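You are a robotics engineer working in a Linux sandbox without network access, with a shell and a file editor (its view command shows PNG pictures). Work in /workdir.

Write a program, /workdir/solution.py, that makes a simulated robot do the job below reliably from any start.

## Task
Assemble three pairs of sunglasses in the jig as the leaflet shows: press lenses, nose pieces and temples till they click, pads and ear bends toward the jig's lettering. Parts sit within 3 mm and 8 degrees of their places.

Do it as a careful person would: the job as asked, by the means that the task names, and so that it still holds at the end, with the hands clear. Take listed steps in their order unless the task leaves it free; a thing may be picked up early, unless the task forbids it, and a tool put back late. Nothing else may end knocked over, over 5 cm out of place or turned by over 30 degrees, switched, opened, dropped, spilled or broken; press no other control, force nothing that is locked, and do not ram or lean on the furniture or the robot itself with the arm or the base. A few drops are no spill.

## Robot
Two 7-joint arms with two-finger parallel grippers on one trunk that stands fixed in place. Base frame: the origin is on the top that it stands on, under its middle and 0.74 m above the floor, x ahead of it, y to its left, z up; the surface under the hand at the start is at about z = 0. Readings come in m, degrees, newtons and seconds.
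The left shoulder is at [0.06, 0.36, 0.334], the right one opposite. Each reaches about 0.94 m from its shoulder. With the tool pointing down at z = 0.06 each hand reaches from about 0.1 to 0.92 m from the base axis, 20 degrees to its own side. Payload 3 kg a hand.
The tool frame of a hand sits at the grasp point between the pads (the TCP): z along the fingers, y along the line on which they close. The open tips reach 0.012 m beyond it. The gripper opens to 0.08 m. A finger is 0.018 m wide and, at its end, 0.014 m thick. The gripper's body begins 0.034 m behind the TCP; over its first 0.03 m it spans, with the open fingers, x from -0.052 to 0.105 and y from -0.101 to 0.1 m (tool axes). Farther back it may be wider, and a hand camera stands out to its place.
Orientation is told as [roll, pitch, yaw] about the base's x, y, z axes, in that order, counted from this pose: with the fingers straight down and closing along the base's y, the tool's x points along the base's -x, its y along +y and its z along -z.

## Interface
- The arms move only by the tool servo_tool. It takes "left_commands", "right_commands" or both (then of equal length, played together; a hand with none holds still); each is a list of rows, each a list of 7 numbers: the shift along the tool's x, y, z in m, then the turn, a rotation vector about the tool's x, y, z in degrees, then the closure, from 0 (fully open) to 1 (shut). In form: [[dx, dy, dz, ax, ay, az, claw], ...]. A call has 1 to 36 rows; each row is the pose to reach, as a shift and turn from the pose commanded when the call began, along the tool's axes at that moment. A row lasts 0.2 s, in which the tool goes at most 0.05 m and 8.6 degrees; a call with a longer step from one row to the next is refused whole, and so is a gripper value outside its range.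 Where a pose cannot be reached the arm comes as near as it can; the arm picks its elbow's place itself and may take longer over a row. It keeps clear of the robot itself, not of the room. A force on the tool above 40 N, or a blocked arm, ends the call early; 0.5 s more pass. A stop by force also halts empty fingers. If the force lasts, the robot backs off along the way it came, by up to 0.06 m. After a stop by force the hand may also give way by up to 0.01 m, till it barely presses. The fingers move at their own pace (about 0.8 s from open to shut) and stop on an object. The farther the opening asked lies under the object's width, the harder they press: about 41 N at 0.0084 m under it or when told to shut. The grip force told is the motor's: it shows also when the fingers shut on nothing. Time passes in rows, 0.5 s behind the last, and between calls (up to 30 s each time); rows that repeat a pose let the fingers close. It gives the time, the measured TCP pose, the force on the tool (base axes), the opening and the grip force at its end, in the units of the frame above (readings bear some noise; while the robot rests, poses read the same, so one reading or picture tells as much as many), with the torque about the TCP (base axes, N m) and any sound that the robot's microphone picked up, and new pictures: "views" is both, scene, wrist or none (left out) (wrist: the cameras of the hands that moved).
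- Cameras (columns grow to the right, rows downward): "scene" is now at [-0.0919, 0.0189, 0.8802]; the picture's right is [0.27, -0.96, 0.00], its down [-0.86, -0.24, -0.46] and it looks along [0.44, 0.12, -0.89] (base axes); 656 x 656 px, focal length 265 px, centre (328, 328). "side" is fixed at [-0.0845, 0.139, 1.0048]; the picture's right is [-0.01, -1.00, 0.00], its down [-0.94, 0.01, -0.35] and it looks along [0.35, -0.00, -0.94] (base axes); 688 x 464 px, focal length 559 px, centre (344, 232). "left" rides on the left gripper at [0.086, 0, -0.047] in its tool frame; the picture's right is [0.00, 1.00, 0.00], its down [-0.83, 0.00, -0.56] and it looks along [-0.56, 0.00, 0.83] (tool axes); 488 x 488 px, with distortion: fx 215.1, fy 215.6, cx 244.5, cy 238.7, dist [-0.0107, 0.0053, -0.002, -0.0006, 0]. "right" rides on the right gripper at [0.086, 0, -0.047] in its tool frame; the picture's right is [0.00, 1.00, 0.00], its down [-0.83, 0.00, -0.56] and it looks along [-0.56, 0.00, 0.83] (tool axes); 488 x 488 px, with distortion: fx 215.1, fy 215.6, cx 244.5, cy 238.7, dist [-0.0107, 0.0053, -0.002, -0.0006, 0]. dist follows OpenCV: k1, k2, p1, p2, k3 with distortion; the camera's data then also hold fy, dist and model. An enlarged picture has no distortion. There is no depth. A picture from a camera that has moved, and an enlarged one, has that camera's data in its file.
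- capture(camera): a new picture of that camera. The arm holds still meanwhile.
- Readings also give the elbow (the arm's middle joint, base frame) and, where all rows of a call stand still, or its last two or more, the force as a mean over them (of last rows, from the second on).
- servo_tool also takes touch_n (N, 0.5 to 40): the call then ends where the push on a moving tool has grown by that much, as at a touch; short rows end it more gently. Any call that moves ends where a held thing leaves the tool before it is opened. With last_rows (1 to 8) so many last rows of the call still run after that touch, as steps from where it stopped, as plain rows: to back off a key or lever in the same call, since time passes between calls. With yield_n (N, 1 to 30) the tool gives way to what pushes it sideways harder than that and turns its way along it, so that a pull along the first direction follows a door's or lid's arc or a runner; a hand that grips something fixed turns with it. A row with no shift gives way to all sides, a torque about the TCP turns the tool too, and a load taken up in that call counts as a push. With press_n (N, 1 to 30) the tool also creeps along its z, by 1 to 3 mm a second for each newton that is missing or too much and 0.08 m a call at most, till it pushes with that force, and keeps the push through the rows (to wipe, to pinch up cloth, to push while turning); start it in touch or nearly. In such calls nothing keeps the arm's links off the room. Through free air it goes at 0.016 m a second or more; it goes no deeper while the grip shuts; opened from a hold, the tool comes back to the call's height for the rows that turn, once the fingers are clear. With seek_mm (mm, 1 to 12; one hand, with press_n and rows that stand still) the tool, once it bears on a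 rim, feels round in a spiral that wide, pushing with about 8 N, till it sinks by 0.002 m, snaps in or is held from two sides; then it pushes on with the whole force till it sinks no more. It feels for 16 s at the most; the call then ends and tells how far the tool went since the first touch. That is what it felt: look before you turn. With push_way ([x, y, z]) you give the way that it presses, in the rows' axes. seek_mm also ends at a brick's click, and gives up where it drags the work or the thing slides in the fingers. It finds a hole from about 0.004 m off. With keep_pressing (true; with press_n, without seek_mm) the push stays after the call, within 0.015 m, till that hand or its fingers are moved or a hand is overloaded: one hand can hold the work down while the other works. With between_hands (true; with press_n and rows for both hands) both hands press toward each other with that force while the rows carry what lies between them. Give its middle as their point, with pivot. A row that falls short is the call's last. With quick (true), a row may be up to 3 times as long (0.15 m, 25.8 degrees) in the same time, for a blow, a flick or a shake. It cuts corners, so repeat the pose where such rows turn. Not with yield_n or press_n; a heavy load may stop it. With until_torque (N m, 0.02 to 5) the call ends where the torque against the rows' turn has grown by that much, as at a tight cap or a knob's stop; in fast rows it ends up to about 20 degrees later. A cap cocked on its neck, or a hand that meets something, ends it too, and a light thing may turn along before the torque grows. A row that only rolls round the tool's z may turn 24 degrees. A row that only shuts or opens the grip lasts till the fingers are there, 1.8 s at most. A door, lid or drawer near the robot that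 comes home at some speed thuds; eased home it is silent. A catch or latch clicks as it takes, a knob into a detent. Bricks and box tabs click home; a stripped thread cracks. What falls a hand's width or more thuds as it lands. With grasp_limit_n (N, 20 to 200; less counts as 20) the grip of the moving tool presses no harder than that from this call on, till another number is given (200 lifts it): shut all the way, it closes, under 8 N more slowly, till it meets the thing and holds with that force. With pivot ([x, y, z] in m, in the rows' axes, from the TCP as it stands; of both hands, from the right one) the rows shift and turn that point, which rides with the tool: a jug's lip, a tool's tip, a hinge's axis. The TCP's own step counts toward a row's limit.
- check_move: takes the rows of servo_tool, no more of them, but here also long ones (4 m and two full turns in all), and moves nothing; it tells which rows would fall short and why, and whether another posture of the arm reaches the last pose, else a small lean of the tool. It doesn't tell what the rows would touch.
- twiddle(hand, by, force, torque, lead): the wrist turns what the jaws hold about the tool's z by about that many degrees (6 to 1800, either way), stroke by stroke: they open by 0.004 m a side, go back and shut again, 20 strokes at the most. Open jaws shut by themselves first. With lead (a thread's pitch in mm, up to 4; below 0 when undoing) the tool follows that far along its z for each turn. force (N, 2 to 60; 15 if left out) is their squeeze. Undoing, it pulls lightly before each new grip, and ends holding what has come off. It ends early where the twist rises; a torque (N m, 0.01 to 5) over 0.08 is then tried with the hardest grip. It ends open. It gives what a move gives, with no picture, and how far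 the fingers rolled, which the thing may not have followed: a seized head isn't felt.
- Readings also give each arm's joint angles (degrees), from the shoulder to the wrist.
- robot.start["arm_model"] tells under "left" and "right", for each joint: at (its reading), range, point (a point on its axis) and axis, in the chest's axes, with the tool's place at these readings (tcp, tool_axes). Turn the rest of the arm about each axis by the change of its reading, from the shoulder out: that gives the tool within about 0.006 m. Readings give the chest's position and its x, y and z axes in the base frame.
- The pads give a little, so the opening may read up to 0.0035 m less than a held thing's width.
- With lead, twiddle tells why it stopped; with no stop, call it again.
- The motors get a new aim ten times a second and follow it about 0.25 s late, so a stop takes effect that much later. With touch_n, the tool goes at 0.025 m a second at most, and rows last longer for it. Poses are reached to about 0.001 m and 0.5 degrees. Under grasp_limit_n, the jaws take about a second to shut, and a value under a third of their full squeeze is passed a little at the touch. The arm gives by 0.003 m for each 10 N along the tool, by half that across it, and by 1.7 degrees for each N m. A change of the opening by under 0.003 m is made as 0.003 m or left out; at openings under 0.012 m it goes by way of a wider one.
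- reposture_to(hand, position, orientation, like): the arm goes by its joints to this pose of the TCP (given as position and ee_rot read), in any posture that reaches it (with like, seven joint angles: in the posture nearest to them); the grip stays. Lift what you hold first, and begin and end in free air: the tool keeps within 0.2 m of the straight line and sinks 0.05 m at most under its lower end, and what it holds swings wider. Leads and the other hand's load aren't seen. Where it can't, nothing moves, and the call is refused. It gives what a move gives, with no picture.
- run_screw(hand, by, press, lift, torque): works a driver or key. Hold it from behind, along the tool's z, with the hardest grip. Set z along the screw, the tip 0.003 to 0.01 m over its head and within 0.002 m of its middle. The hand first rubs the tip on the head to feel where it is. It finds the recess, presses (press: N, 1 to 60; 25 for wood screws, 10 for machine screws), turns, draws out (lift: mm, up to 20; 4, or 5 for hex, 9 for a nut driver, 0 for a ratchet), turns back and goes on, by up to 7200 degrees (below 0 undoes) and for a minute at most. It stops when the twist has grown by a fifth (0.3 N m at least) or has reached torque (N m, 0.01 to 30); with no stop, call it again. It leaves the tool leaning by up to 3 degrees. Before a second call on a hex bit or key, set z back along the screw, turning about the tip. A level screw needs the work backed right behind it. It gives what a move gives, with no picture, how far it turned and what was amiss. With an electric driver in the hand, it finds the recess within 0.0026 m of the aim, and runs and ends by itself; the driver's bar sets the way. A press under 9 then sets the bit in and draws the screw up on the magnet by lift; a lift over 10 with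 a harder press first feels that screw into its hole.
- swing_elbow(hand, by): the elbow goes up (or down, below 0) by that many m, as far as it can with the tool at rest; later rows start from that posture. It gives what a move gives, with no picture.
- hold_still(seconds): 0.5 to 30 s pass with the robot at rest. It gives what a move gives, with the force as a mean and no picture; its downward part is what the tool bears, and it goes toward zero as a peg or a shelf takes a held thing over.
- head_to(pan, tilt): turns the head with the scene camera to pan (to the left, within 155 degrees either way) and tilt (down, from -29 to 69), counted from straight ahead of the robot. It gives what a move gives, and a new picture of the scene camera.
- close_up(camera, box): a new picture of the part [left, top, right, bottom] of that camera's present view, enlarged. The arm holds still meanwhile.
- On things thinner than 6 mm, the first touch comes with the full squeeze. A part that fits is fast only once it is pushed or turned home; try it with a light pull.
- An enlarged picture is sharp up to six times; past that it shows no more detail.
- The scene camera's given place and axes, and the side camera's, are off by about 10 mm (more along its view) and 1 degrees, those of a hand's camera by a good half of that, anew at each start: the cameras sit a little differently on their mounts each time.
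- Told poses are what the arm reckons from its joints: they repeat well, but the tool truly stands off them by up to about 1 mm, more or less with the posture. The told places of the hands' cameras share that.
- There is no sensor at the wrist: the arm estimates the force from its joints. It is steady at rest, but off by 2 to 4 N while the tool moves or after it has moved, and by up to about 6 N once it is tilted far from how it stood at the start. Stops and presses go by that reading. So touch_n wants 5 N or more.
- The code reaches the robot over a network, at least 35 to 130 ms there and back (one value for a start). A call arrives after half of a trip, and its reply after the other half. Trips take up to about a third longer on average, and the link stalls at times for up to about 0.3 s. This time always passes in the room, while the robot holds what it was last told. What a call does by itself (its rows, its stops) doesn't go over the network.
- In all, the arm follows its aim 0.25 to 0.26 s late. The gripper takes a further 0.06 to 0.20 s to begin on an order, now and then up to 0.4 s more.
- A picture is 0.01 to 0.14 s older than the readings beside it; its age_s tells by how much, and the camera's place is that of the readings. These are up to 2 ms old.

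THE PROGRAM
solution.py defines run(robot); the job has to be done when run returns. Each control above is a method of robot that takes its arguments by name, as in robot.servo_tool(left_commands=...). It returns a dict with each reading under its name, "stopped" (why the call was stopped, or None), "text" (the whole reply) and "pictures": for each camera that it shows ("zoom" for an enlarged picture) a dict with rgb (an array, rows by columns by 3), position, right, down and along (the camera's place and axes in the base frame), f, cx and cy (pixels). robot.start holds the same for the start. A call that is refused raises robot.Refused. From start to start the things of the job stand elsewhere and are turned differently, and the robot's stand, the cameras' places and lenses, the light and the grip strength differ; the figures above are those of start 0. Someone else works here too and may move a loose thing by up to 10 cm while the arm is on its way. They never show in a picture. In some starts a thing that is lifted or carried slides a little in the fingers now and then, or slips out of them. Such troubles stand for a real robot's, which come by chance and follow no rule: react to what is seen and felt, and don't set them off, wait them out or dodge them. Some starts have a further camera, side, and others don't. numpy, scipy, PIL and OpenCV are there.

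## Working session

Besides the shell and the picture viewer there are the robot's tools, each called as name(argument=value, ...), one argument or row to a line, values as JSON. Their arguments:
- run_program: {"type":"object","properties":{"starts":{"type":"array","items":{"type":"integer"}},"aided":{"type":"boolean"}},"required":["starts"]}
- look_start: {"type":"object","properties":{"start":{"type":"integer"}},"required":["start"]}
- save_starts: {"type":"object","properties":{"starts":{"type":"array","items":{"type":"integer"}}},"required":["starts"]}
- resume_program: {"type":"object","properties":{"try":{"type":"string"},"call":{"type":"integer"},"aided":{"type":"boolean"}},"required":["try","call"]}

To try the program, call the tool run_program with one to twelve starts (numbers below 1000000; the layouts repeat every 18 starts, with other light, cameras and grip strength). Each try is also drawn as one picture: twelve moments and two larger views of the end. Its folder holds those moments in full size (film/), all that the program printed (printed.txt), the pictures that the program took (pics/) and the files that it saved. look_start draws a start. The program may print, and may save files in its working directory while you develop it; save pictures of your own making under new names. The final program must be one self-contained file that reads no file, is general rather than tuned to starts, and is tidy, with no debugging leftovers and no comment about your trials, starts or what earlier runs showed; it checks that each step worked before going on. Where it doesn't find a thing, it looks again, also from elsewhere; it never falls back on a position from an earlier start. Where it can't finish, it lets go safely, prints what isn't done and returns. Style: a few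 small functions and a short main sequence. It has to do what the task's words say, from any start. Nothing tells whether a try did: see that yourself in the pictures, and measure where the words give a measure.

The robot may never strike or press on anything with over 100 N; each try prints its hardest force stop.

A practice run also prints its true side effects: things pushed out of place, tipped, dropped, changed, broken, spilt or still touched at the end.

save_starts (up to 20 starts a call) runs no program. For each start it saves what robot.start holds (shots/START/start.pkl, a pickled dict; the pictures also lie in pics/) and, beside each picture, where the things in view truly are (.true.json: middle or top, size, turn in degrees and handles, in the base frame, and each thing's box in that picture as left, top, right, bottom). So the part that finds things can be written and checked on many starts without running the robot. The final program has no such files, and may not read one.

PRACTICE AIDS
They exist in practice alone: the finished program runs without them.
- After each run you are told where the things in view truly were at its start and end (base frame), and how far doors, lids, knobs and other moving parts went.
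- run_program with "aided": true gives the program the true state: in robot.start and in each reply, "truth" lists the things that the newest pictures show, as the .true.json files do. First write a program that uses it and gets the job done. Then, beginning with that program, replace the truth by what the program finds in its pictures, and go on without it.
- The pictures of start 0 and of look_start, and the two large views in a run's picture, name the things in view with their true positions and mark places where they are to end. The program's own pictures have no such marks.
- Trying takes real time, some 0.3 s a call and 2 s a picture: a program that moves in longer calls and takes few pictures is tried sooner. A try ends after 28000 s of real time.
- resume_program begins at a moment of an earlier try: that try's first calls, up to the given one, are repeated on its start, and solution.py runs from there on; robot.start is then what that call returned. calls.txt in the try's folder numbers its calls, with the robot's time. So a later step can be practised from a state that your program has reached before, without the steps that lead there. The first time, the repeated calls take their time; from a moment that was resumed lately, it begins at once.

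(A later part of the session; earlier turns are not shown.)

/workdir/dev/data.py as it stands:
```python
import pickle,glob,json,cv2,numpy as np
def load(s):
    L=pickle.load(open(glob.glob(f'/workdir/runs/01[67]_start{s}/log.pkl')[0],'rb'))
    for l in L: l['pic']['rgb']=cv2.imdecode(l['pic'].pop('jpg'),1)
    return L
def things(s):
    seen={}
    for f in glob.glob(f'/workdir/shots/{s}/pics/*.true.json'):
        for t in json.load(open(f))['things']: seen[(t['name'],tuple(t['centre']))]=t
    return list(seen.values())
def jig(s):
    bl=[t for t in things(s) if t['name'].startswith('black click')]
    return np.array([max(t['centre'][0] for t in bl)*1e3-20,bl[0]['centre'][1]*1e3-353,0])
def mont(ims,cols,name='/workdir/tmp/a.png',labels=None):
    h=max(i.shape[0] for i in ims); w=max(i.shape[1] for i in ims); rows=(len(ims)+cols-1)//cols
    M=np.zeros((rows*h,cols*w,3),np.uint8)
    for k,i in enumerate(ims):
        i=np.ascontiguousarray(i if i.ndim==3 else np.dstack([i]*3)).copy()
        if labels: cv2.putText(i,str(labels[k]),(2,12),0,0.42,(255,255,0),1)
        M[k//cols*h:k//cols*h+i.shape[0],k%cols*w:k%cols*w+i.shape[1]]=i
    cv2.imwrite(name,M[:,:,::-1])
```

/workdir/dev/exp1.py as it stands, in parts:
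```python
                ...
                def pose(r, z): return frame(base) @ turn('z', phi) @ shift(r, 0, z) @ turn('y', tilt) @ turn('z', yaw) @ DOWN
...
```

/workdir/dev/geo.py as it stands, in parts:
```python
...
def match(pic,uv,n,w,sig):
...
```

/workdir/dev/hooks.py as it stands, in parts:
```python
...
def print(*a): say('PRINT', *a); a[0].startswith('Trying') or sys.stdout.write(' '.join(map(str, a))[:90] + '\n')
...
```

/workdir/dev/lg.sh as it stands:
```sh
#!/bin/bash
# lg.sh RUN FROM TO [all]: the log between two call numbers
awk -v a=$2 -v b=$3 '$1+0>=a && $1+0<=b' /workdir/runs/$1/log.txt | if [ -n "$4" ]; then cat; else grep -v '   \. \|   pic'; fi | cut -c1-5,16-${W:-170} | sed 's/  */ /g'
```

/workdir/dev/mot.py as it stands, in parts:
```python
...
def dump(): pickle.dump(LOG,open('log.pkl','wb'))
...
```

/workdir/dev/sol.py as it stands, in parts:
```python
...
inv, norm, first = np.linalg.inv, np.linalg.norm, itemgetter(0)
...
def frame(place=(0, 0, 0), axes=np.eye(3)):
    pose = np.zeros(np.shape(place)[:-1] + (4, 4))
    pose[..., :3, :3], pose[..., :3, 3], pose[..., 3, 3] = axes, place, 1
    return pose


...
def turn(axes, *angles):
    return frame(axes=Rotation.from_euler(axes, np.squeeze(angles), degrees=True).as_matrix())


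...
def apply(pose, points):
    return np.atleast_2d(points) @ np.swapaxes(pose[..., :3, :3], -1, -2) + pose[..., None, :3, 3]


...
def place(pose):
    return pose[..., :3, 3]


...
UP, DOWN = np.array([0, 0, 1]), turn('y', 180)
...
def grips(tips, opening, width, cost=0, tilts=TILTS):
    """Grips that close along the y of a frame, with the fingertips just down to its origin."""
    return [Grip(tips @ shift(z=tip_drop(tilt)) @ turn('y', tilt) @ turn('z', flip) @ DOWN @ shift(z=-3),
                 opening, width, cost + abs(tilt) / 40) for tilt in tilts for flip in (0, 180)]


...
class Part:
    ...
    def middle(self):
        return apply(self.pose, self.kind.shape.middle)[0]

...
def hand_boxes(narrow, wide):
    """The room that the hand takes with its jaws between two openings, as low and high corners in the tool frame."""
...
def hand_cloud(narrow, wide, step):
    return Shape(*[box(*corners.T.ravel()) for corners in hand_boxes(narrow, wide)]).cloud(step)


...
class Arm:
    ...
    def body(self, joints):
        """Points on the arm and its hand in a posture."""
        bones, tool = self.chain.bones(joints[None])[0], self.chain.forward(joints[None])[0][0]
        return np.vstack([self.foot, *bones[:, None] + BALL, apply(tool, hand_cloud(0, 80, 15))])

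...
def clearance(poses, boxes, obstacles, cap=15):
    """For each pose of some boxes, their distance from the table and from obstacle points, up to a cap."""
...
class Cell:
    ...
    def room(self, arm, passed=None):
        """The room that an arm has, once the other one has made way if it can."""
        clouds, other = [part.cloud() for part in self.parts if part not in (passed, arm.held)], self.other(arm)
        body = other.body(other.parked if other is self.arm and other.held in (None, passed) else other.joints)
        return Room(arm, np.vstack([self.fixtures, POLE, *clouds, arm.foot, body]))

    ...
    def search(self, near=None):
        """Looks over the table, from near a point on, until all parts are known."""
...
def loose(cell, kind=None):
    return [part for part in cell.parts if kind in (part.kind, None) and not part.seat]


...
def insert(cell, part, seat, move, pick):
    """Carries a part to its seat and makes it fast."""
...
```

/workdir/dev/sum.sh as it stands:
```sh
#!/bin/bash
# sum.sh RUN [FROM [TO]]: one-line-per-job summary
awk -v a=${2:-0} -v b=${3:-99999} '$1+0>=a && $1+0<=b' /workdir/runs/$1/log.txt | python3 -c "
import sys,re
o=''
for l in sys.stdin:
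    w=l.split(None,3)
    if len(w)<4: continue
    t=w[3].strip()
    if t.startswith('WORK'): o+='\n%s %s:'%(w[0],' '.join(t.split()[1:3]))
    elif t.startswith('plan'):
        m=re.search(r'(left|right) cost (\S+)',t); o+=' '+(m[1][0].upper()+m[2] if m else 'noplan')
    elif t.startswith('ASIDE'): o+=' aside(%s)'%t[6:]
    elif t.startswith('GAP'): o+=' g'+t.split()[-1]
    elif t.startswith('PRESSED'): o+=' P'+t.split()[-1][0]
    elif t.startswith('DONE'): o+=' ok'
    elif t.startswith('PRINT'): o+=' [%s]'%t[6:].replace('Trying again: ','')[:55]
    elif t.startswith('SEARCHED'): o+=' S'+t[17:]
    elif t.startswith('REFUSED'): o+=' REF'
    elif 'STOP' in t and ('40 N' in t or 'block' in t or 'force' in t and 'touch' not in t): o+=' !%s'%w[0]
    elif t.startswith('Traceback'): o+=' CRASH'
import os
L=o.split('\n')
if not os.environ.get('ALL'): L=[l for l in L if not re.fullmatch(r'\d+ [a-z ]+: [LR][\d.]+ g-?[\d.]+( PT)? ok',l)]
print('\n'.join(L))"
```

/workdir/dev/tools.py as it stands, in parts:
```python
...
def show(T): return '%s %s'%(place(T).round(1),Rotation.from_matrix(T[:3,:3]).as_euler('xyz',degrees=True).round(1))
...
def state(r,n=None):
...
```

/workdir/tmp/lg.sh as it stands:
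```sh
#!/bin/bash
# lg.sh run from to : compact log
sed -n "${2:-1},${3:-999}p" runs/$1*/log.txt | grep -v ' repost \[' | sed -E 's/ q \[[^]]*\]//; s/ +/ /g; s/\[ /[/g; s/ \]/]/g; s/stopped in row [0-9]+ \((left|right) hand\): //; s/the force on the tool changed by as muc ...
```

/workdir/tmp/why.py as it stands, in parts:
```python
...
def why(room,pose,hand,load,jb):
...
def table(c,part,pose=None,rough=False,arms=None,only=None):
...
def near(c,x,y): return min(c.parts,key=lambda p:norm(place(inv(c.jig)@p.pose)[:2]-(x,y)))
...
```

```bash
cd /workdir && cat > tmp/t1.py <<'EOF'
import sys; sys.path.insert(0,'/workdir/dev'); sys.path.insert(0,'/workdir/tmp')
from tools import *
from why import *
c=state('030_start43',803)
for b in c.arms: b.joints,b.pose,b.width=b.parked,b.parking,30
for p in loose(c):
    print(p.kind.name,p.middle()); table(c,p)
EOF
python tmp/t1.py; dev/lg.sh 030_start43 774 832 all | grep -v "  fit\|   pic" | head -70
```

```text
red temple [304.57 372.86  78.14]
left {'snug': 40, 'noIK': 32, 'post': 6}
   best snug ('snug0.2', 23, 1.0)
    [('post r105/j13/q-55 r105/j13/q-55 r105/j13/q-56 r105/j13/q-55', 46, 1.2), ('post r105/j13/q-55', 46, 1.2), ('post r13/j13/q-62 r13/j13/q-62 r13/j13/q-62 r13/j13/q-62', 46, 1.8), ('post r14/j13/q-62', 46, 1.8), ('post r-14/j11/q-67 r-14/j11/q-67 r-14/j11/q-67 r-14/j11/q-67', 46, 2.2), ('post r-13/j11/q-67', 46, 2.2)]
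right {'snug': 40, 'OK': 34, 'noIK': 4}
   best snug ('snug0.2', 23, 1.0)
    [('OK1.1', 6, 0.2), ('OK0.5', 6, 0.2), ('OK1.1', 16, 0.5), ('OK0.6', 16, 0.5), ('OK1.2', 26, 0.8), ('OK0.6', 26, 0.8)]
black temple [344.98 372.71  78.25]
left {'snug': 46, 'post': 17, 'noIK': 3, 'OK': 12}
   best snug ('snug0.0', 2, 0.0)
    [('post r-47/j10/q-80 r-48/j10/q89 r-47/j10/q-80 r-47/j10/q-80 r-47/j10/q-80', 7, 0.2), ('post r-50/j10/q89', 7, 0.2), ('post r-15/j11/q-66 r-15/j11/q-66 r-15/j11/q-66 r-15/j11/q-66 r-15/j11/q-66', 17, 0.5), ('post r-46/j10/q-77', 27, 0.8), ('post r-41/j9/q100 r116/j13/q-59', 37, 1.0), ('post r-43/j10/q-78 r-44/j10/q87 r-43/j10/q-78 r-43/j10/q-78 r-43/j10/q-78', 7, 0.8)]
    [('OK2.8', 27, 0.8), ('OK2.1', 37, 1.0), ('OK1.7', 47, 1.2), ('OK3.8', 47, 1.2), ('OK2.9', 27, 1.2), ('OK2.1', 37, 1.5)]
right {'snug': 46, 'OK': 32}
   best snug ('snug0.0', 2, 0.0)
    [('OK1.4', 7, 0.2), ('OK0.3', 7, 0.2), ('OK1.7', 17, 0.5), ('OK0.4', 17, 0.5), ('OK1.7', 27, 0.8), ('OK0.6', 27, 0.8)]
black temple [385.13 372.75  78.08]
left {'snug': 43, 'OK': 26, 'post': 9}
   best snug ('snug-0.1', 23, 1.0)
    [('OK1.9', 6, 0.2), ('OK2.1', 6, 0.2), ('OK1.8', 16, 0.5), ('OK3.6', 16, 0.5), ('OK1.5', 26, 0.8), ('OK1.2', 36, 1.0)]
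    [('post r126/j25/q74 r126/j25/q74 r126/j25/q74 r126/j25/q74 r-48/j8/q-85', 26, 0.8), ('post r15/j17/q88 r15/j17/q88 r15/j16/q88 r15/j16/q88 r117/j15/q-78', 36, 1.0), ('post r-31/j12/q98 r-31/j12/q98 r-31/j13/q98 r105/j14/q-61', 46, 1.2), ('post r133/j25/q69 r133/j25/q69 r133/j25/q69 r133/j25/q69 r-50/j8/q-85', 26, 1.2), ('post r18/j16/q85 r17/j18/q85 r17/j18/q85 r17/j18/q85 r3/j13/q-79', 36, 1.5), ('post r-29/j13/q95 r-29/j13/q95 r-29/j13/q95 r111/j15/q-63', 46, 1.8)]
right {'snug': 43, 'OK': 30, 'noIK': 5}
   best snug ('snug-0.1', 23, 1.0)
    [('OK1.8', 6, 0.2), ('OK0.3', 6, 0.2), ('OK2.1', 16, 0.5), ('OK0.4', 16, 0.5), ('OK2.3', 26, 0.8), ('OK0.6', 26, 0.8)]
 774 . servo l [294.9 86.1 176.7] [ 0 10 0] F [ 0 -1 1] w21.8 
 774 DONE cream temple [-64. 66.5 25.4][0. 0. 0.]
 774 WORK red temple red (8, -66.5, 25.4)
 774 plan red temple right cost 0.2 open 22 pick [-100.4 344.2 119.3][-0.1 -6.9 89.6] put [ 4.5 -66.5 137.2][ 0. -10. 180.]
 775 . repos l [443.5 172.7 441.4] [-4 5 -3] F [0 0 0] w21.8 q[ 23 -22 0 125 6 81 20] 
 776 . repos l [350. 359.6 700. ] [0 0 0] F [1 0 1] w21.8 q[ 0 -31 0 92 0 119 0] 
 777 . repos r [540. 8. 502.3] [ 0 -4 45] F [0 0 0] w0.0 q[30 6 8 86 0 84 -8] 
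 778 REFUSED reposture_to it found no way there; nothing moved {'position': array([0.3, 0.4, 0.2]), 'like': array([ 73.7, 43.9, 0.3, 80.7, 2.2, 48.8,
 779 . servo r [264.9 365. 160.2] [ 0 -7 90] F [0 1 1] w0.0 
 780 . servo r [264.8 364.1 160. ] [ 0 -7 90] F [1 1 0] w22.1 
 781 pic 162 r
 781 fit red temple [162] [-99.4 335.6 12.8][ 0.4 -3. -90.9] d [-0.6 0.8 0. 0.3 0. -0.5] sup 0.85
 782 . servo r [265.4 365.7 159.6] [ 0 -7 89] F [0 1 0] w22.1 
 783 . servo r {'touch_n': 8} [264.7 365.1 137.7] [ 0 -7 89] F [0 0 0] w22.1 
 784 . servo r {'touch_n': 6} [264.9 365.6 119.5] [ 0 -7 89] F [ 0 -1 1] w22.1 
 785 . servo r {'grasp_limit_n': 200} [264.9 364.6 119.7] [ 0 -7 89] F [0 0 1] w4.5 
 786 . servo r [265.4 365. 160.1] [ 0 -7 89] F [-1 2 0] w4.5 
 787 . repos r [355.3 176.2 175.1] [ 2 -1 139] F [-1 1 -1] w4.5 q[ 48 23 13 111 -5 48 -74] 
 788 . repos r [369.3 -45.9 177.8] [ 0 -10 -180] F [ 0 2 -2] w4.5 q[ 39 0 5 143 10 45 -144] 
 789 pic 163 r
 789 fit JIG [163] [ 0.1 -0.3 0.1][-0. 0.1 0.1] d [ 0.1 -0.3 0.1 -0. 0.1 0.1] sup 0.60
 790 . repos l [444.5 207.8 493.7] [ -6 -8 -50] F [ 0 -1 0] w21.8 q[ 16 -29 1 125 10 80 -35] 
 791 . repos l [370. 118.2 270. ] [ 0 -15 -90] F [ 1 -1 -1] w21.8 q[ 35 -26 0 158 19 41 -69] 
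 792 pic 164 l
 793 . repos l [444.6 208.4 493.8] [ -6 -8 -50] F [ 1 -1 0] w21.8 q[ 18 -29 0 125 10 80 -34] 
 794 . repos l [349.5 359.9 700.1] [0 0 0] F [1 0 1] w21.8 q[ 0 -31 0 92 0 119 0] 
 794 fit JIG [164] [-0.7 -0.9 0.2][ 0.1 0. -0.2] d [-0.7 -0.9 0.2 0.1 0. -0.2] sup 0.53
 795 pic 165 r
 795 fit red temple [165, 164] [ 9.1 -66.1 71.3][ 0.1 -0.3 -0.7] d [ 1.8 0.5 0.7 0.2 -0.4 -0.7] sup 0.62
 795 fit red temple [165, 164] [ 9.1 -66. 71.4][ 0.2 -0.4 -0.9] d [ 1.9 0.5 0.8 0.3 -0.4 -0.9] sup 0.68
 795 HOLD red temple [-1. 0.1 0.8 -0.4 -0.4 -0.7]
 796 . servo r [369.5 -46.1 177.6] [ 0 -10 -180] F [ 0 2 -1] w4.5 
 797 . servo r {'touch_n': 8} [369.2 -47. 148.2] [ 0 -10 -180] F [ 1 1 -1] w4.5 
 798 . servo r {'touch_n': 6} [369.3 -46.8 133.1] [ 0 -10 -180] F [0 0 1] w4.5 STOP l changed by as much as was asked; the commanded pose now lies on t
 798 GAP red temple 1.1
 799 . servo r {'press_n': 12} [370.2 -46.1 131.6] [ 0 -11 -180] F [-2 -2 13] w4.5 heard: snap 
 800 . servo r [369.9 -46.9 131.8] [ 0 -10 -179] F [-1 0 6] w4.5 
 801 . servo r [369.8 -47. 132. ] [ 0 -10 -180] F [ 0 0 -1] w4.8 
 802 . servo r [369.8 -47. 131.9] [ 0 -10 -180] F [ 0 0 -1] w21.8 
 803 . servo r [369.5 -46.9 175.9] [ 0 -10 -180] F [-1 0 -2] w21.8 
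 803 DONE red temple [ 8. -66.5 25.4][-0. 0. 0.]
 803 WORK red temple red (8, 66.5, 25.4)
 803 plan red temple right cost 0.2 open 22 pick [-60.8 344.5 119.1][-0.1 -6.7 89.4] put [ 4.5 66.5 137.2][ 0. -10. 180.]
 804 . repos r [388.8 171.6 183.6] [ 2 -5 135] F [0 0 0] w21.8 q[ 55 24 2 109 6 48 -82] 
 805 . repos r [304.5 365.4 159.5] [ 0 -6 89] F [1 0 0] w21.8 q[ 71 47 0 75 2 52 -19] 
 806 pic 166 r
 806 fit red temple [166] [-59.7 335.7 12.7][ 0.4 -3.4 -91.1] d [-1. 1. 0.1 0.3 -0.1 -0.4] sup 0.82
 807 . servo r [304.8 366.3 159.7] [ 0 -6 89] F [1 0 0] w21.8 
 808 . servo r {'touch_n': 8} [304.7 366.1 137.6] [ 0 -6 89] F [0 0 1] w21.8 
 809 . servo r {'touch_n': 6} [304.6 365.9 120.1] [ 0 -6 89] F [0 1 0] w21.8 
 810 . servo r {'grasp_limit_n': 200} [304.6 365.9 120.1] [ 0 -6 89] F [0 1 0] w4.5 
 811 . servo r [304.5 365.9 160. ] [ 0 -6 89] F [-1 0 -1] w4.5 
 812 . repos r [360.8 235.7 175.3] [ 2 -5 135] F [-1 2 0] w4.5 q[ 62 30 1 99 6 50 -76] 
 813 . repos r [369.1 86.1 178. ] [ 0 -10 -180] F [1 1 0] w4.5 q[ 49 14 5 123 9 49 -133] 
 814 pic 167 r
 814 fit JIG [167] [ 0.1 -0. -0.2][ 0.1 -0. 0. ] d [ 0.1 -0. -0.2 0.1 -0. 0. ] sup 0.56
 815 . repos l [424.1 285.5 496. ] [ -6 -7 -50] F [1 1 0] w21.8 q[ 8 -34 -1 128 9 85 -44] 
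 816 . repos l [370.4 250. 269.4] [ 0 -15 -90] F [1 0 1] w21.8 q[ 15 -38 -2 165 17 50 -87] 
 817 pic 168 l
 818 . repos l [424.7 286.3 495. ] [ -6 -7 -49] F [ 0 -1 0] w21.8 q[ 7 -34 0 128 9 85 -44] 
 819 . repos l [349.2 360.3 700.3] [0 0 0] F [1 0 1] w21.8 q[ 0 -31 0 92 0 119 0] 
 819 fit JIG [168] [-1.6 -0.9 0.1][-0.2 0. -0.3] d [-1.6 -0.9 0.1 -0.2 0. -0.3] sup 0.57
 820 pic 169 r
 820 fit red temple [169, 168] [ 8.8 66.9 70.4][ 0.3 -0.1 -0.8] d [ 1.8 1.3 0.2 0.3 -0.3 -0.9] sup 0.77
 820 fit red temple [169, 168] [ 9.1 67. 70.3][ 0.3 0.3 -0.9] d [ 2. 1.4 0.1 0.3 0.1 -1.1] sup 0.66
 820 HOLD red temple [-1.1 0.9 0.3 -0.4 -0.3 -0.8]
 821 . servo r [368.1 85.6 177.8] [ 0 -10 -179] F [0 1 0] w4.5 
 822 . servo r {'touch_n': 8} [368.1 86. 149.1] [ 0 -10 -179] F [-1 0 1] w4.5 
 823 . servo r {'touch_n': 6} [368.6 86.2 133.5] [ 0 -10 -179] F [0 0 6] w4.5 
 823 GAP red temple 0.6
```

```bash
cd /workdir && cat > tmp/t1.py <<'EOF'
import sys; sys.path.insert(0,'/workdir/dev'); sys.path.insert(0,'/workdir/tmp')
from tools import *
from why import *
c=state('030_start43',774)
for b in c.arms: b.joints,b.pose,b.width=b.parked,b.parking,30
p=near(c,-100,335); print(p.kind.name,p.middle()); table(c,p)
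a=c.arms[1]; room=c.room(a,p); k=p.kind
for g in k.grips[:22]:
    T=p.pose@g.pose
    if T[2,2]<-.55:
        hb=hand_boxes(g.width,g.opening)
        pts=room.points[norm(room.points[:, :2] - place(T)[:2], axis=1) < 240]
        d=[clearance(T[None],hb[i:i+1],pts,30)[0] for i in range(len(hb))]
        o=c.arms[0]
        print(show(T@DOWN),np.round(d,1)[:5],'foot',clearance(T[None],hb,o.foot,30),'body',clearance(T[None],hb,o.body(o.parked),30), why(room,T,hb,(k.box,inv(g.pose)),a.joints))
EOF
python tmp/t1.py
```

```text
red temple [264.9  372.83  78.38]
left {'snug': 78}
   best snug ('snug-0.3', 53, 2.2)
right {'snug': 78}
   best snug ('snug-0.3', 53, 2.2)
[264.8 367.6 119.8] [  0.1 -53.1 -90.5] [-8.6  1.4 30.  26.9 30. ] foot [0.92] body [0.92] snug-8.6
[264.8 367.6 119.8] [-0.1 53.1 89.5] [-8.6  1.4 30.  30.  27.4] foot [0.92] body [0.92] snug-8.6
[264.8 367.3 120.1] [  0.1 -43.1 -90.5] [-9.1  0.9 30.  30.  30. ] foot [0.92] body [0.92] snug-9.1
[264.8 367.3 120.1] [-0.1 43.1 89.5] [-9.1  0.9 30.  30.  30. ] foot [0.92] body [0.92] snug-9.1
[264.8 366.8 120.1] [  0.1 -33.1 -90.5] [-8.5  1.5 30.  30.  27.1] foot [-1.17] body [-1.17] snug-8.5
[264.8 366.8 120.1] [-0.1 33.1 89.5] [-8.5  1.5 30.  26.8 30. ] foot [-1.17] body [-1.17] snug-8.5
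[264.8 366.4 120.1] [  0.1 -23.1 -90.4] [-6.5  3.5 30.  30.  22.3] foot [-1.7] body [-1.7] snug-6.5
[264.8 366.4 120.1] [-0.1 23.1 89.6] [-6.5  3.5 30.  22.4 30. ] foot [-1.7] body [-1.7] snug-6.5
[264.8 365.8 119.8] [  0.1 -13.1 -90.4] [-3.3  6.4 30.  30.  19.8] foot [-2.39] body [-2.39] snug-3.3
[264.8 365.8 119.8] [-0.1 13.1 89.6] [-3.3  6.4 30.  20.3 30. ] foot [-2.39] body [-2.39] snug-3.3
[264.8 365.3 119. ] [  0.1  -3.1 -90.4] [-2.4 10.1 30.  30.  20.2] foot [-2.43] body [-2.43] snug-2.4
[264.8 365.3 119. ] [-0.1  3.1 89.6] [-2.4 10.1 30.  20.9 30. ] foot [-2.43] body [-2.43] snug-2.4
[264.8 364.8 119.8] [  0.1   6.9 -90.4] [-2.4 15.7 30.  30.  23.6] foot [-2.43] body [-2.43] snug-2.4
[264.8 364.8 119.8] [-0.1 -6.9 89.6] [-2.4 15.7 30.  23.7 30. ] foot [-2.43] body [-2.43] snug-2.4
[264.8 364.3 120.3] [  0.1  16.9 -90.4] [-2.4 21.7 30.  30.  28.1] foot [-2.43] body [-2.43] snug-2.4
[264.8 364.3 120.3] [ -0.1 -16.9  89.6] [-2.4 21.7 30.  27.8 30. ] foot [-2.43] body [-2.43] snug-2.4
[264.8 363.9 120.3] [  0.1  26.9 -90.4] [-2.4 28.2 30.  30.  30. ] foot [-2.39] body [-2.39] snug-2.4
[264.8 363.9 120.3] [ -0.1 -26.9  89.6] [-2.4 28.2 30.  30.  30. ] foot [-2.39] body [-2.39] snug-2.4
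[264.8 363.4 120.3] [  0.1  36.9 -90.4] [-1.8 30.  30.  30.  30. ] foot [-1.76] body [-1.76] snug-1.8
[264.8 363.4 120.3] [ -0.1 -36.9  89.6] [-1.8 30.  30.  30.  30. ] foot [-1.76] body [-1.76] snug-1.8
[264.8 363.  120. ] [  0.1  46.9 -90.3] [-1.2 30.  30.  30.  30. ] foot [-1.23] body [-1.23] snug-1.2
[264.8 363.  120. ] [ -0.1 -46.9  89.7] [-1.2 30.  30.  30.  30. ] foot [-1.23] body [-1.23] snug-1.2
```

```bash
cd /workdir && ALL=1 dev/sum.sh 030_start41 | tail -22 | cut -c1-220; grep -n "REFUSED\|STOP\|out of reach\|body" runs/030_start41/log.txt | grep -v "changed by as" | cut -c1-330 | head -30
```

```text
 REF S[]
129 red front: L2.5 g-0.1 ok
157 cream front: R0.2 g-0.3 ok
191 black front: L0.0 g1.3 ok
220 blue lens: L0.0 g3.3 PT ok
256 blue lens: L0.0 g3.7 PT ok
290 brown lens: L0.0 g4.3 PT ok
324 brown lens: L0.0 g4.6 PT ok
358 green lens: L0.0 g5.0 !388 PT ok
389 green lens: REF REF noplan aside(green lens) noplan aside(NUDGE) REF
404 green lens: [a green lens is no longer where it was.] REF REF REF S[]
419 green lens: REF REF L1.0 REF REF REF [the left arm found no way.]
438 green lens: REF L4.8 REF REF REF [the fingers missed a green lens.]
460 green lens: REF REF L0.8 REF REF [the fingers missed a green lens.]
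483 green lens: REF L4.8 REF REF REF [the fingers missed a green lens.]
503 green lens: REF REF L1.0 REF REF REF [the left arm found no way.]
523 green lens: REF L4.8 REF REF REF [the fingers missed a green lens.]
543 green lens: REF REF R0.8 REF REF [the fingers missed a green lens.]
570 green lens: REF R4.8 REF REF [the fingers missed a green lens.]
596 green lens: REF L1.0 REF REF REF [the left arm found no way.]
619 green lens: REF L4.8 REF REF REF REF [the fingers missed a green lens.] [Stopped: gave up on a green lens.] [Not done: green lens of the black pair, nose piece of t]
149:  93   181   51    REFUSED reposture_to it found no way there; nothing moved {'position': array([ 0.3, -0.3,  0.2]), 'like': array([74.6, 44.5,  0. , 77.9,  0. , 57.6, 29.6])}
544: 388   712  149    . servo l {'press_n': 24} [ 386.7 -113.5   30.8] [  0   0 -90] F [-1 -1  2] w0.0  heard: snap STOP ol passed its limit at 40 N (the readings are from after the stop); the commanded pose is now the measured one
549: 390   714  149    REFUSED reposture_to it found no way there; nothing moved {'position': array([ 0.3, -0.3,  0.2]), 'like': array([74.6, 44.5,  0. , 77.9,  0. , 57.6, 29.6])}
554: 395   727  150    REFUSED reposture_to it found no way there; nothing moved {'position': array([ 0.3, -0.3,  0.1]), 'like': array([ 73.3,  41.7,   0. ,  87. ,   0. ,  51.3, -61.8])}
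562: 398   734  159    REFUSED reposture_to it found no way there; nothing moved {'position': array([ 0.2, -0.3,  0.1]), 'like': array([ 77.6,  44.5,   0. ,  91.3,   0. ,  44.2, -87.4])}
579: 412   770  161    REFUSED reposture_to it found no way there; nothing moved {'position': array([ 0.3, -0.3,  0.1]), 'like': array([ 73.7,  43. ,   0. ,  86.1,   0. ,  50.9, -61.4])}
582: 415   780  161    REFUSED reposture_to it found no way there; nothing moved {'position': array([ 0.3, -0.3,  0.1]), 'like': array([  68.4,   47.8,    7.6,   78.3,   -6.6,   54.8, -102. ])}
584: 417   787  161    REFUSED reposture_to it found no way there; nothing moved {'position': array([ 0.3, -0.4,  0.1]), 'like': array([  75.2,   51.4,    0. ,   71.1,    0. ,   57.6, -149.8])}
590: 420   794  166    REFUSED reposture_to it found no way there; nothing moved {'position': array([ 0.3, -0.3,  0.1]), 'like': array([  73.5,   46.4,    0. ,   78.3,    0. ,   55.3, -106.5])}
595: 425   810  167    REFUSED reposture_to it found no way there; nothing moved {'position': array([ 0.3, -0.4,  0.2]), 'like': array([74.7, 44.6,  0. , 77.5,  0. , 57.9, 29.7])}
602: 430   828  174    REFUSED reposture_to it found no way there; nothing moved {'position': array([ 0.2, -0.3,  0.2]), 'like': array([ 79.5,  33.9,  -5.6,  99.2,  35. ,  32.4, 115. ])}
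603: 431   834  174    . servo l  [ 244.8 -346.5  182.6] [-2 23 61] F [-2 -1 -2] w0.0  left hand out of reach, approached as far as the arm can: row 28 (row 28: the arm would meet the other arm; short by 0.004 m and 2.0 degrees) 
605: 433   835  174    REFUSED reposture_to it found no way there; nothing moved {'position': array([ 0.2, -0.3,  0.2]), 'like': array([ 79.5,  33.9,  -5.6,  99.2,  35. ,  32.4, 115. ])}
606: 434   841  174    . servo l  [ 243.5 -353.8  194.2] [-1 26 64] F [ 1 -1  0] w0.0  left hand out of reach, approached as far as the arm can: row 27 (row 27: the arm would meet the other arm; short by 0.006 m and 1.0 degrees) 
608: 436   843  174    REFUSED reposture_to it found no way there; nothing moved {'position': array([ 0.2, -0.3,  0.2]), 'like': array([ 79.5,  33.9,  -5.6,  99.2,  35. ,  32.4, 115. ])}
609: 437   850  174    . servo l  [ 263.5 -374.9  215.6] [-11  27  57] F [-2  0  1] w0.0  left hand out of reach, approached as far as the arm can: row 25 (row 25: the arm would meet the other arm; short by 0.009 m and 2.0 degrees) 
618: 444   860  174    REFUSED reposture_to it found no way there; nothing moved {'position': array([ 0.3, -0.4,  0.1]), 'like': array([  74.9,   50. ,    0. ,   71.9,    0. ,   58.1, -150.1])}
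623: 447   867  181    REFUSED reposture_to it found no way there; nothing moved {'position': array([ 0.2, -0.4,  0.1]), 'like': array([ 63.2,  45.3,  17. ,  83.2,  -7.4,  50.3, -92.9])}
625: 449   881  181    REFUSED reposture_to it found no way there; nothing moved {'position': array([ 0.2, -0.4,  0.2]), 'like': array([ 63.1,  43.2,  17.2,  83.2,  -6.8,  52.3, -93. ])}
628: 452   884  181    REFUSED reposture_to it found no way there; nothing moved {'position': array([ 0.2, -0.3,  0.2]), 'like': array([ 72.8,  35.4,   1.7,  95.6,  15.2,  38.5, -49.5])}
634: 457   897  181    . servo l {'touch_n': 8} [ 238.3 -340.6  107.8] [  -1  -15 -113] F [-1  0 -2] w50.0  left hand out of reach, approached as far as the arm can: row 17 (row 17: the arm would meet the robot's body; short by 0.006 m and 0.0 degrees) 
635: 458   898  181    . servo l {'touch_n': 6} [ 238.4 -340.7  108. ] [  -1  -15 -113] F [-1  0 -3] w50.0  left hand out of reach, approached as far as the arm can: row 2 (row 2: the arm would meet the robot's body; short by 0.004 m and 0.0 degrees) 
643: 464   908  181    REFUSED reposture_to it found no way there; nothing moved {'position': array([ 0.3, -0.3,  0.2]), 'like': array([74.7, 44.4,  0. , 78. ,  0. , 57.7, 29.7])}
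648: 469   921  182    REFUSED reposture_to it found no way there; nothing moved {'position': array([ 0.3, -0.3,  0.1]), 'like': array([ 73.4,  41.5,   0. ,  87.1,   0. ,  51.4, -61.6])}
655: 474   938  188    REFUSED reposture_to it found no way there; nothing moved {'position': array([ 0.2, -0.3,  0.1]), 'like': array([  43.8,   53.9,   35.2,   92.6,  -29.3,   32.1, -205. ])}
656: 475   945  188    . servo l  [ 245.7 -336.4   75.3] [ 2 14 73] F [ 1 -1  0] w50.0  left hand out of reach, approached as far as the arm can: row 29 (row 29: the arm would meet the robot's body; short by 0.006 m and 3.0 degrees) 
658: 477   946  188    REFUSED reposture_to it found no way there; nothing moved {'position': array([ 0.2, -0.3,  0.1]), 'like': array([  43.8,   53.9,   35.2,   92.6,  -29.3,   32.1, -205. ])}
659: 478   953  188    . servo l  [ 241.4 -340.9   73.3] [ 1 16 67] F [-1 -1  0] w50.0  left hand out of reach, approached as far as the arm can: row 30 (row 30: the arm would meet the robot's body; short by 0.005 m and 0.0 degrees) 
662: 480   954  188    . servo l  [ 241.  -341.2   73.9] [ 1 16 67] F [-1 -1  0] w50.0  left hand out of reach, approached as far as the arm can: row 1 (row 1: the arm would meet the robot's body; short by 0.005 m and 0.0 degrees) 
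663: 481   955  188    . servo l {'touch_n': 8} [ 240.7 -341.1   72.8] [ 1 16 67] F [-1  0  0] w50.0  left hand out of reach, approached as far as the arm can: row 2 (row 2: the arm would meet the robot's body; short by 0.006 m and 0.0 degrees) 
```

```bash
cd /workdir && cat > tmp/t2.py <<'EOF'
import sys,re; sys.path.insert(0,'/workdir/dev')
from tools import *
rows=[]
for f in sorted(glob.glob('runs/02[2-9]_*/log.txt')+glob.glob('runs/03*/log.txt')):
    for l in open(f):
        m=re.match(r'\s*(\d+).*?\. (servo|repos) ([lr]) (\{.*?\})? ?\[(.*?)\] \[(.*?)\] F \[.*?\] w(\S+)(.*)',l)
        if not m: continue
        p=np.array(m[5].split(),float); e=np.array(m[6].split(),float); w=float(m[7])
        if p[0]>330 or abs(abs(p[1])-360)>230 or p[2]>500: continue
        T=frame(p)@turn('xyz',*e)@DOWN; pts=apply(T,hand_cloud(round(w),round(w),6))
        by=360*np.sign(p[1]); r=norm(pts[:,:2]-(60,by),axis=1); k=r.argmin()
        own=(m[3]=='l')==(by>0); fail=re.search(r"would meet ([^;]*)",m[8])
        if r[k]<112 or fail: rows.append((own,round(r[k],1),round(pts[k,2]),round(float(np.degrees(np.arctan2((pts[k,1]-by)*np.sign(by),pts[k,0]-60)))),apply(inv(T),pts[k])[0].round().astype(int).tolist(),fail and fail[1],f.split('/')[1],m[1]))
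for own in (False,True):
    print('own',own); seen=set()
    for r in sorted([r for r in rows if r[0]==own],key=lambda r:r[1]):
        key=(round(r[1]/2),round(r[2]/15),r[5],r[3]//20)
        if key in seen: continue
        seen.add(key); print('  ',r[1:])
EOF
python tmp/t2.py | head -90
```

```text
own False
   (np.float64(84.4), 520, -47, [3, 105, -100], None, '025_start25', '266')
   (np.float64(87.2), 211, -35, [-56, -19, -40], None, '030_start47', '604')
   (np.float64(87.6), 560, -31, [113, -5, -42], None, '030_start41', '611')
   (np.float64(87.8), 165, -43, [113, -21, -42], None, '030_start47', '695')
   (np.float64(87.9), 152, -34, [-56, -19, -40], "the robot's body", '030_start47', '608')
   (np.float64(88.0), 152, -34, [-56, -19, -40], None, '030_start47', '610')
   (np.float64(88.3), 230, -34, [-56, -19, -40], None, '030_start47', '613')
   (np.float64(88.3), 126, -43, [113, -21, -42], None, '030_start47', '700')
   (np.float64(88.6), 144, -43, [113, -21, -42], None, '030_start47', '699')
   (np.float64(88.7), 479, -34, [-56, -19, -40], None, '030_start47', '614')
   (np.float64(89.1), 225, -32, [-24, -105, -32], None, '030_start41', '642')
   (np.float64(89.2), 206, -32, [-24, -105, -32], None, '030_start41', '641')
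   (np.float64(89.3), 145, -32, [-24, -105, -32], "the robot's body", '030_start41', '639')
   (np.float64(91.2), 208, -74, [24, -105, -32], 'the other arm', '025_start25', '332')
   (np.float64(91.2), 208, -34, [-24, -105, -32], None, '030_start41', '537')
   (np.float64(91.3), 116, -26, [24, 105, -32], "the robot's body", '030_start41', '475')
   (np.float64(92.0), 132, -31, [24, 105, -32], None, '030_start41', '483')
   (np.float64(92.1), 459, -4, [-24, -105, -32], None, '025_start25', '659')
   (np.float64(92.1), 112, -31, [24, 105, -32], "the robot's body", '030_start41', '481')
   (np.float64(93.4), 225, -62, [24, -105, -32], 'the other arm', '025_start25', '329')
   (np.float64(93.4), 200, -31, [24, 105, -32], None, '030_start41', '484')
   (np.float64(93.5), 248, -57, [24, -105, -32], 'the other arm', '025_start25', '335')
   (np.float64(93.5), 212, -40, [-56, -14, -40], None, '030_start47', '625')
   (np.float64(93.6), 91, -39, [24, 105, -32], None, '030_start39', '169')
   (np.float64(94.1), 49, -40, [24, 105, -32], None, '024_start21', '149')
   (np.float64(94.1), 151, -39, [-56, -14, -40], "the robot's body", '030_start47', '628')
   (np.float64(94.1), 151, -39, [-56, -14, -40], None, '030_start47', '630')
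   (np.float64(94.2), 498, -45, [8, 105, -77], None, '030_start44', '89')
   (np.float64(94.3), 68, -39, [24, 105, -32], None, '024_start21', '148')
   (np.float64(94.6), 231, -39, [-56, -14, -40], None, '030_start47', '633')
   (np.float64(94.8), 501, -25, [-48, -42, -200], None, '025_start25', '199')
   (np.float64(94.9), 132, -40, [24, 105, -100], None, '030_start38', '863')
   (np.float64(95.0), 50, -39, [24, 105, -32], None, '030_start39', '173')
   (np.float64(95.1), 602, -28, [-48, -37, -200], None, '025_start25', '198')
   (np.float64(95.1), 115, -39, [24, 105, -100], None, '030_start38', '864')
   (np.float64(95.2), 154, -39, [24, 105, -100], None, '030_start38', '861')
   (np.float64(95.8), 497, -8, [8, -105, -77], None, '030_start43', '618')
   (np.float64(96.0), 233, -35, [24, 105, -32], 'the other arm', '030_start41', '613')
   (np.float64(96.1), 232, -28, [24, 105, -32], 'the other arm', '030_start41', '434')
   (np.float64(96.1), 376, 19, [-24, -105, -100], None, '030_start43', '280')
   (np.float64(96.3), 356, 18, [-24, -105, -100], None, '030_start43', '278')
   (np.float64(96.9), 153, -63, [-24, 105, -100], None, '025_start14', '144')
   (np.float64(97.9), 257, 1, [-8, 105, -100], None, '024_start19', '592')
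   (np.float64(98.0), 154, -64, [-24, 105, -100], None, '025_start14', '147')
   (np.float64(98.0), 201, -28, [-56, -19, -40], None, '025_start25', '205')
   (np.float64(98.2), 132, -64, [-24, 105, -100], None, '025_start14', '148')
   (np.float64(98.3), 114, -64, [-24, 105, -100], None, '025_start14', '149')
   (np.float64(98.4), 147, -35, [-56, -19, -40], "the robot's body", '025_start25', '213')
   (np.float64(98.4), 167, -35, [-56, -19, -40], None, '025_start25', '214')
   (np.float64(98.8), 225, 1, [-8, 105, -66], None, '024_start22', '670')
   (np.float64(98.8), 185, -41, [-56, -19, -40], None, '025_start25', '211')
   (np.float64(99.0), 222, -8, [113, -21, -42], None, '025_start25', '656')
   (np.float64(99.0), 138, -14, [-56, 3, -83], None, '030_start41', '401')
   (np.float64(99.1), 160, -14, [-56, 3, -83], None, '030_start41', '399')
   (np.float64(99.1), 120, -14, [-56, 3, -83], None, '030_start41', '402')
   (np.float64(99.4), 190, -1, [3, 105, -32], None, '024_start22', '673')
   (np.float64(99.4), 168, 0, [3, 105, -32], None, '024_start22', '674')
   (np.float64(99.5), 118, -34, [-56, -19, -40], "the robot's body", '025_start25', '185')
   (np.float64(99.6), 186, -1, [3, 105, -49], None, '030_start43', '783')
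   (np.float64(99.7), 101, -29, [-56, -19, -40], "the robot's body", '030_start43', '260')
   (np.float64(99.8), 141, -30, [-56, -19, -40], None, '030_start43', '263')
   (np.float64(99.8), 260, 0, [-8, 105, -100], None, '030_start43', '780')
   (np.float64(99.9), 225, 1, [-8, 105, -66], None, '024_start22', '671')
   (np.float64(99.9), 142, -27, [-56, -19, -40], "the robot's body", '030_start43', '253')
   (np.float64(99.9), 122, -30, [-56, -19, -40], None, '030_start43', '261')
   (np.float64(100.1), 86, -29, [-56, -19, -40], "the robot's body", '025_start25', '193')
   (np.float64(100.1), 237, 0, [-8, 105, -100], None, '025_start25', '817')
   (np.float64(100.2), 153, -65, [-24, -105, -100], None, '030_start38', '340')
   (np.float64(100.3), 214, -1, [3, 105, -55], None, '030_start43', '782')
   (np.float64(100.4), 201, -29, [-56, -19, -40], None, '025_start25', '197')
   (np.float64(100.5), 94, -29, [-56, -19, -40], None, '025_start25', '195')
   (np.float64(100.6), 143, -27, [-56, -19, -40], "the robot's body", '025_start25', '348')
   (np.float64(100.6), 125, -65, [-24, -105, -72], None, '030_start38', '341')
   (np.float64(100.8), 95, -29, [-56, -19, -40], 'the other arm', '025_start25', '192')
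   (np.float64(100.8), 144, -28, [-56, -19, -40], 'the other arm', '030_start43', '269')
   (np.float64(100.9), 522, -25, [113, -21, -103], None, '030_start43', '617')
   (np.float64(101.0), 153, -1, [3, 105, -32], None, '024_start19', '596')
   (np.float64(101.1), 192, -1, [3, 105, -32], None, '024_start19', '598')
   (np.float64(101.2), 103, -65, [-24, -105, -72], None, '030_start38', '342')
   (np.float64(101.3), 364, -37, [-48, -48, -97], None, '030_start43', '255')
   (np.float64(101.4), 95, -30, [-56, -19, -40], 'the other arm', '025_start25', '190')
   (np.float64(101.6), 118, -3, [-24, -105, -32], None, '030_start52', '577')
   (np.float64(101.9), 145, -28, [-56, -19, -40], 'the other arm', '025_start25', '182')
   (np.float64(102.0), 258, -1, [-13, -105, -100], None, '025_start23', '480')
   (np.float64(102.3), 346, -54, [-24, 105, -32], 'the other arm', '025_start25', '318')
   (np.float64(102.6), 171, -14, [-24, 105, -32], None, '030_start52', '827')
   (np.float64(102.7), 153, -14, [-24, 105, -32], None, '030_start52', '829')
   (np.float64(102.8), 218, -33, [24, 105, -32], 'the other arm', '030_start41', '431')
   (np.float64(102.9), 86, -81, [113, 21, -42], None, '030_start43', '346')Traceback (most recent call last):
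  File "/workdir/tmp/t2.py", line 19, in <module>
    seen.add(key); print('  ',r[1:])
                   ~~~~~^^^^^^^^^^^^
BrokenPipeError: [Errno 32] Broken pipe
```

```bash
cd /workdir && cat > tmp/t2.py <<'EOF'
import sys,re; sys.path.insert(0,'/workdir/dev')
from tools import *
rows=[]
for f in sorted(glob.glob('runs/02[2-9]_*/log.txt')+glob.glob('runs/03*/log.txt')):
    for l in open(f):
        m=re.match(r'\s*(\d+).*?\. (servo|repos) ([lr]) (\{.*?\})? ?\[(.*?)\] \[(.*?)\] F \[.*?\] w(\S+)(.*)',l)
        if not m: continue
        p=np.array(m[5].split(),float); e=np.array(m[6].split(),float); w=float(m[7])
        if p[0]>360 or abs(abs(p[1])-360)>260 or p[2]>400: continue
        T=frame(p)@turn('xyz',*e)@DOWN
        by=360*np.sign(p[1]); own=(m[3]=='l')==(by>0); fail=re.search(r"would meet ([^;]*)",m[8])
        rows.append((own,T,by,fail and fail[1],f.split('/')[1],m[1],w))
pickle.dump(rows,open('tmp/near.pkl','wb'))
def rad(T,by,pts): return norm(apply(T,pts)[:,:2]-(60,by),axis=1)
seen=set()
for own,T,by,fail,r,n,w in rows:
    if fail:
        key=(r,tuple((place(T)/12).round()))
        if key in seen: continue
        seen.add(key)
        print('own' if own else 'oth',fail[4:9],r,n,show(T@DOWN),'hand %.0f'%rad(T,by,hand_cloud(0,round(w),6)).min(),'axis',rad(T,by,[(0,0,z) for z in (0,-66,-130,-200,-300)]).round(),'y',rad(T,by,[(0,y,-66) for y in (-70,70)]).round())
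EOF
python tmp/t2.py | cut -c1-170
```

```text
own robot 023_start28 690 [242.5 300.9 142. ] [  2.  40. -90.] hand 97 axis [192. 207. 228. 257. 305.] y [149. 271.]
oth other 024_start24 267 [ 241.9 -120.   141.9] [  -1.   32. -135.] hand 152 axis [301. 266. 233. 196. 144.] y [285. 266.]
oth other 025_start25 182 [192.3 272.9 103.5] [  0.  -2. 156.] hand 102 axis [158. 161. 163. 165. 169.] y [165. 185.]
oth robot 025_start25 185 [187.5 267.1  76.9] [  3.  -2. 161.] hand 99 axis [158. 159. 160. 162. 164.] y [155. 190.]
oth other 025_start25 190 [194.1 273.3  54.4] [  1.  -1. 161.] hand 101 axis [160. 161. 161. 162. 164.] y [160. 189.]
oth robot 025_start25 193 [193.9 275.9  44.6] [  0.  -1. 161.] hand 100 axis [158. 159. 160. 162. 163.] y [159. 188.]
oth other 025_start25 269 [188.2 227.1 352.3] [-0. -0. -4.] hand 105 axis [185. 185. 185. 185. 185.] y [237. 147.]
oth other 025_start25 318 [224.9 254.  313.6] [ -2. -12.  87.] hand 102 axis [196. 201. 207. 214. 226.] y [263. 148.]
oth other 025_start25 329 [179.9 203.1 188.7] [  -1.    7. -124.] hand 93 axis [197. 201. 205. 210. 217.] y [138. 268.]
oth other 025_start25 332 [172.7 212.9 170.4] [  -1.    9. -114.] hand 91 axis [185. 191. 198. 205. 216.] y [137. 254.]
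oth other 025_start25 335 [198.4 221.6 211.9] [   0.   12. -115.] hand 93 axis [196. 201. 207. 214. 225.] y [140. 266.]
oth robot 025_start25 348 [194.2 276.3 101.6] [  0.  -1. 159.] hand 101 axis [158. 159. 160. 162. 163.] y [161. 186.]
oth other 025_start31 203 [108.7 142.6 336.2] [ 0. 17.  0.] hand 118 axis [223. 228. 234. 242. 257.] y [295. 162.]
own robot 030_start37 174 [241.6 438.2 118.8] [-9. 10. 85.] hand 98 axis [198. 195. 193. 192. 193.] y [256. 140.]
own robot 030_start37 196 [234.9 442.9  82.1] [-9. 10. 85.] hand 96 axis [194. 191. 190. 189. 192.] y [252. 138.]
own robot 030_start37 222 [237.4 436.6 125.5] [-8. 10. 85.] hand 94 axis [193. 191. 190. 190. 192.] y [253. 137.]
own robot 030_start37 240 [237.  440.8  93. ] [-7.  8. 85.] hand 97 axis [195. 192. 191. 190. 191.] y [254. 139.]
oth other 030_start41 431 [ 244.8 -346.5  182.6] [-2. 23. 61.] hand 103 axis [185. 199. 214. 233. 262.] y [257. 151.]
oth other 030_start41 434 [ 243.5 -353.8  194.2] [-1. 26. 64.] hand 96 axis [184. 198. 215. 235. 268.] y [258. 146.]
oth other 030_start41 437 [ 263.5 -374.9  215.6] [-11.  27.  57.] hand 108 axis [204. 210. 219. 234. 262.] y [270. 156.]
oth robot 030_start41 457 [ 238.3 -340.6  107.8] [  -1.  -15. -113.] hand 90 axis [179. 189. 200. 212. 231.] y [137. 250.]
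oth robot 030_start41 475 [ 245.7 -336.4   75.3] [ 2. 14. 73.] hand 91 axis [187. 196. 206. 217. 235.] y [260. 139.]
oth other 030_start41 517 [ 249.6 -340.3  187.3] [-1. 24. 65.] hand 106 axis [191. 205. 221. 240. 271.] y [264. 155.]
oth other 030_start41 519 [ 248.  -336.8  178.5] [ 0. 22. 66.] hand 105 axis [189. 203. 219. 237. 265.] y [263. 153.]
own robot 030_start41 559 [ 241.8 -339.7   81.2] [ 0. 15. 67.] hand 93 axis [183. 192. 202. 213. 231.] y [253. 139.]
oth other 030_start41 610 [ 243.  -338.3  173.8] [ 1. 23. 64.] hand 104 axis [184. 200. 218. 238. 270.] y [258. 153.]
oth robot 030_start43 253 [193.  276.  101.4] [  0.  -1. 158.] hand 100 axis [157. 158. 160. 161. 162.] y [161. 184.]
oth robot 030_start43 260 [192.9 275.   60.5] [  0.  -1. 161.] hand 100 axis [158. 159. 160. 161. 163.] y [158. 188.]
oth other 030_start43 269 [193.1 274.8 102.6] [ -1.  -1. 157.] hand 101 axis [158. 159. 161. 162. 164.] y [163. 185.]
oth robot 030_start44 373 [ 316.  -476.    68.6] [ -2.  40. 135.] hand 108 axis [281. 241. 203. 163. 113.] y [275. 224.]
oth robot 030_start44 396 [ 315.7 -475.7   65.8] [ -1.  40. 135.] hand 109 axis [281. 241. 204. 165. 117.] y [276. 223.]
oth robot 030_start47 608 [ 167.  -290.5   92.6] [   0.  -24. -120.] hand 88 axis [128. 152. 176. 203. 243.] y [141. 190.]
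```

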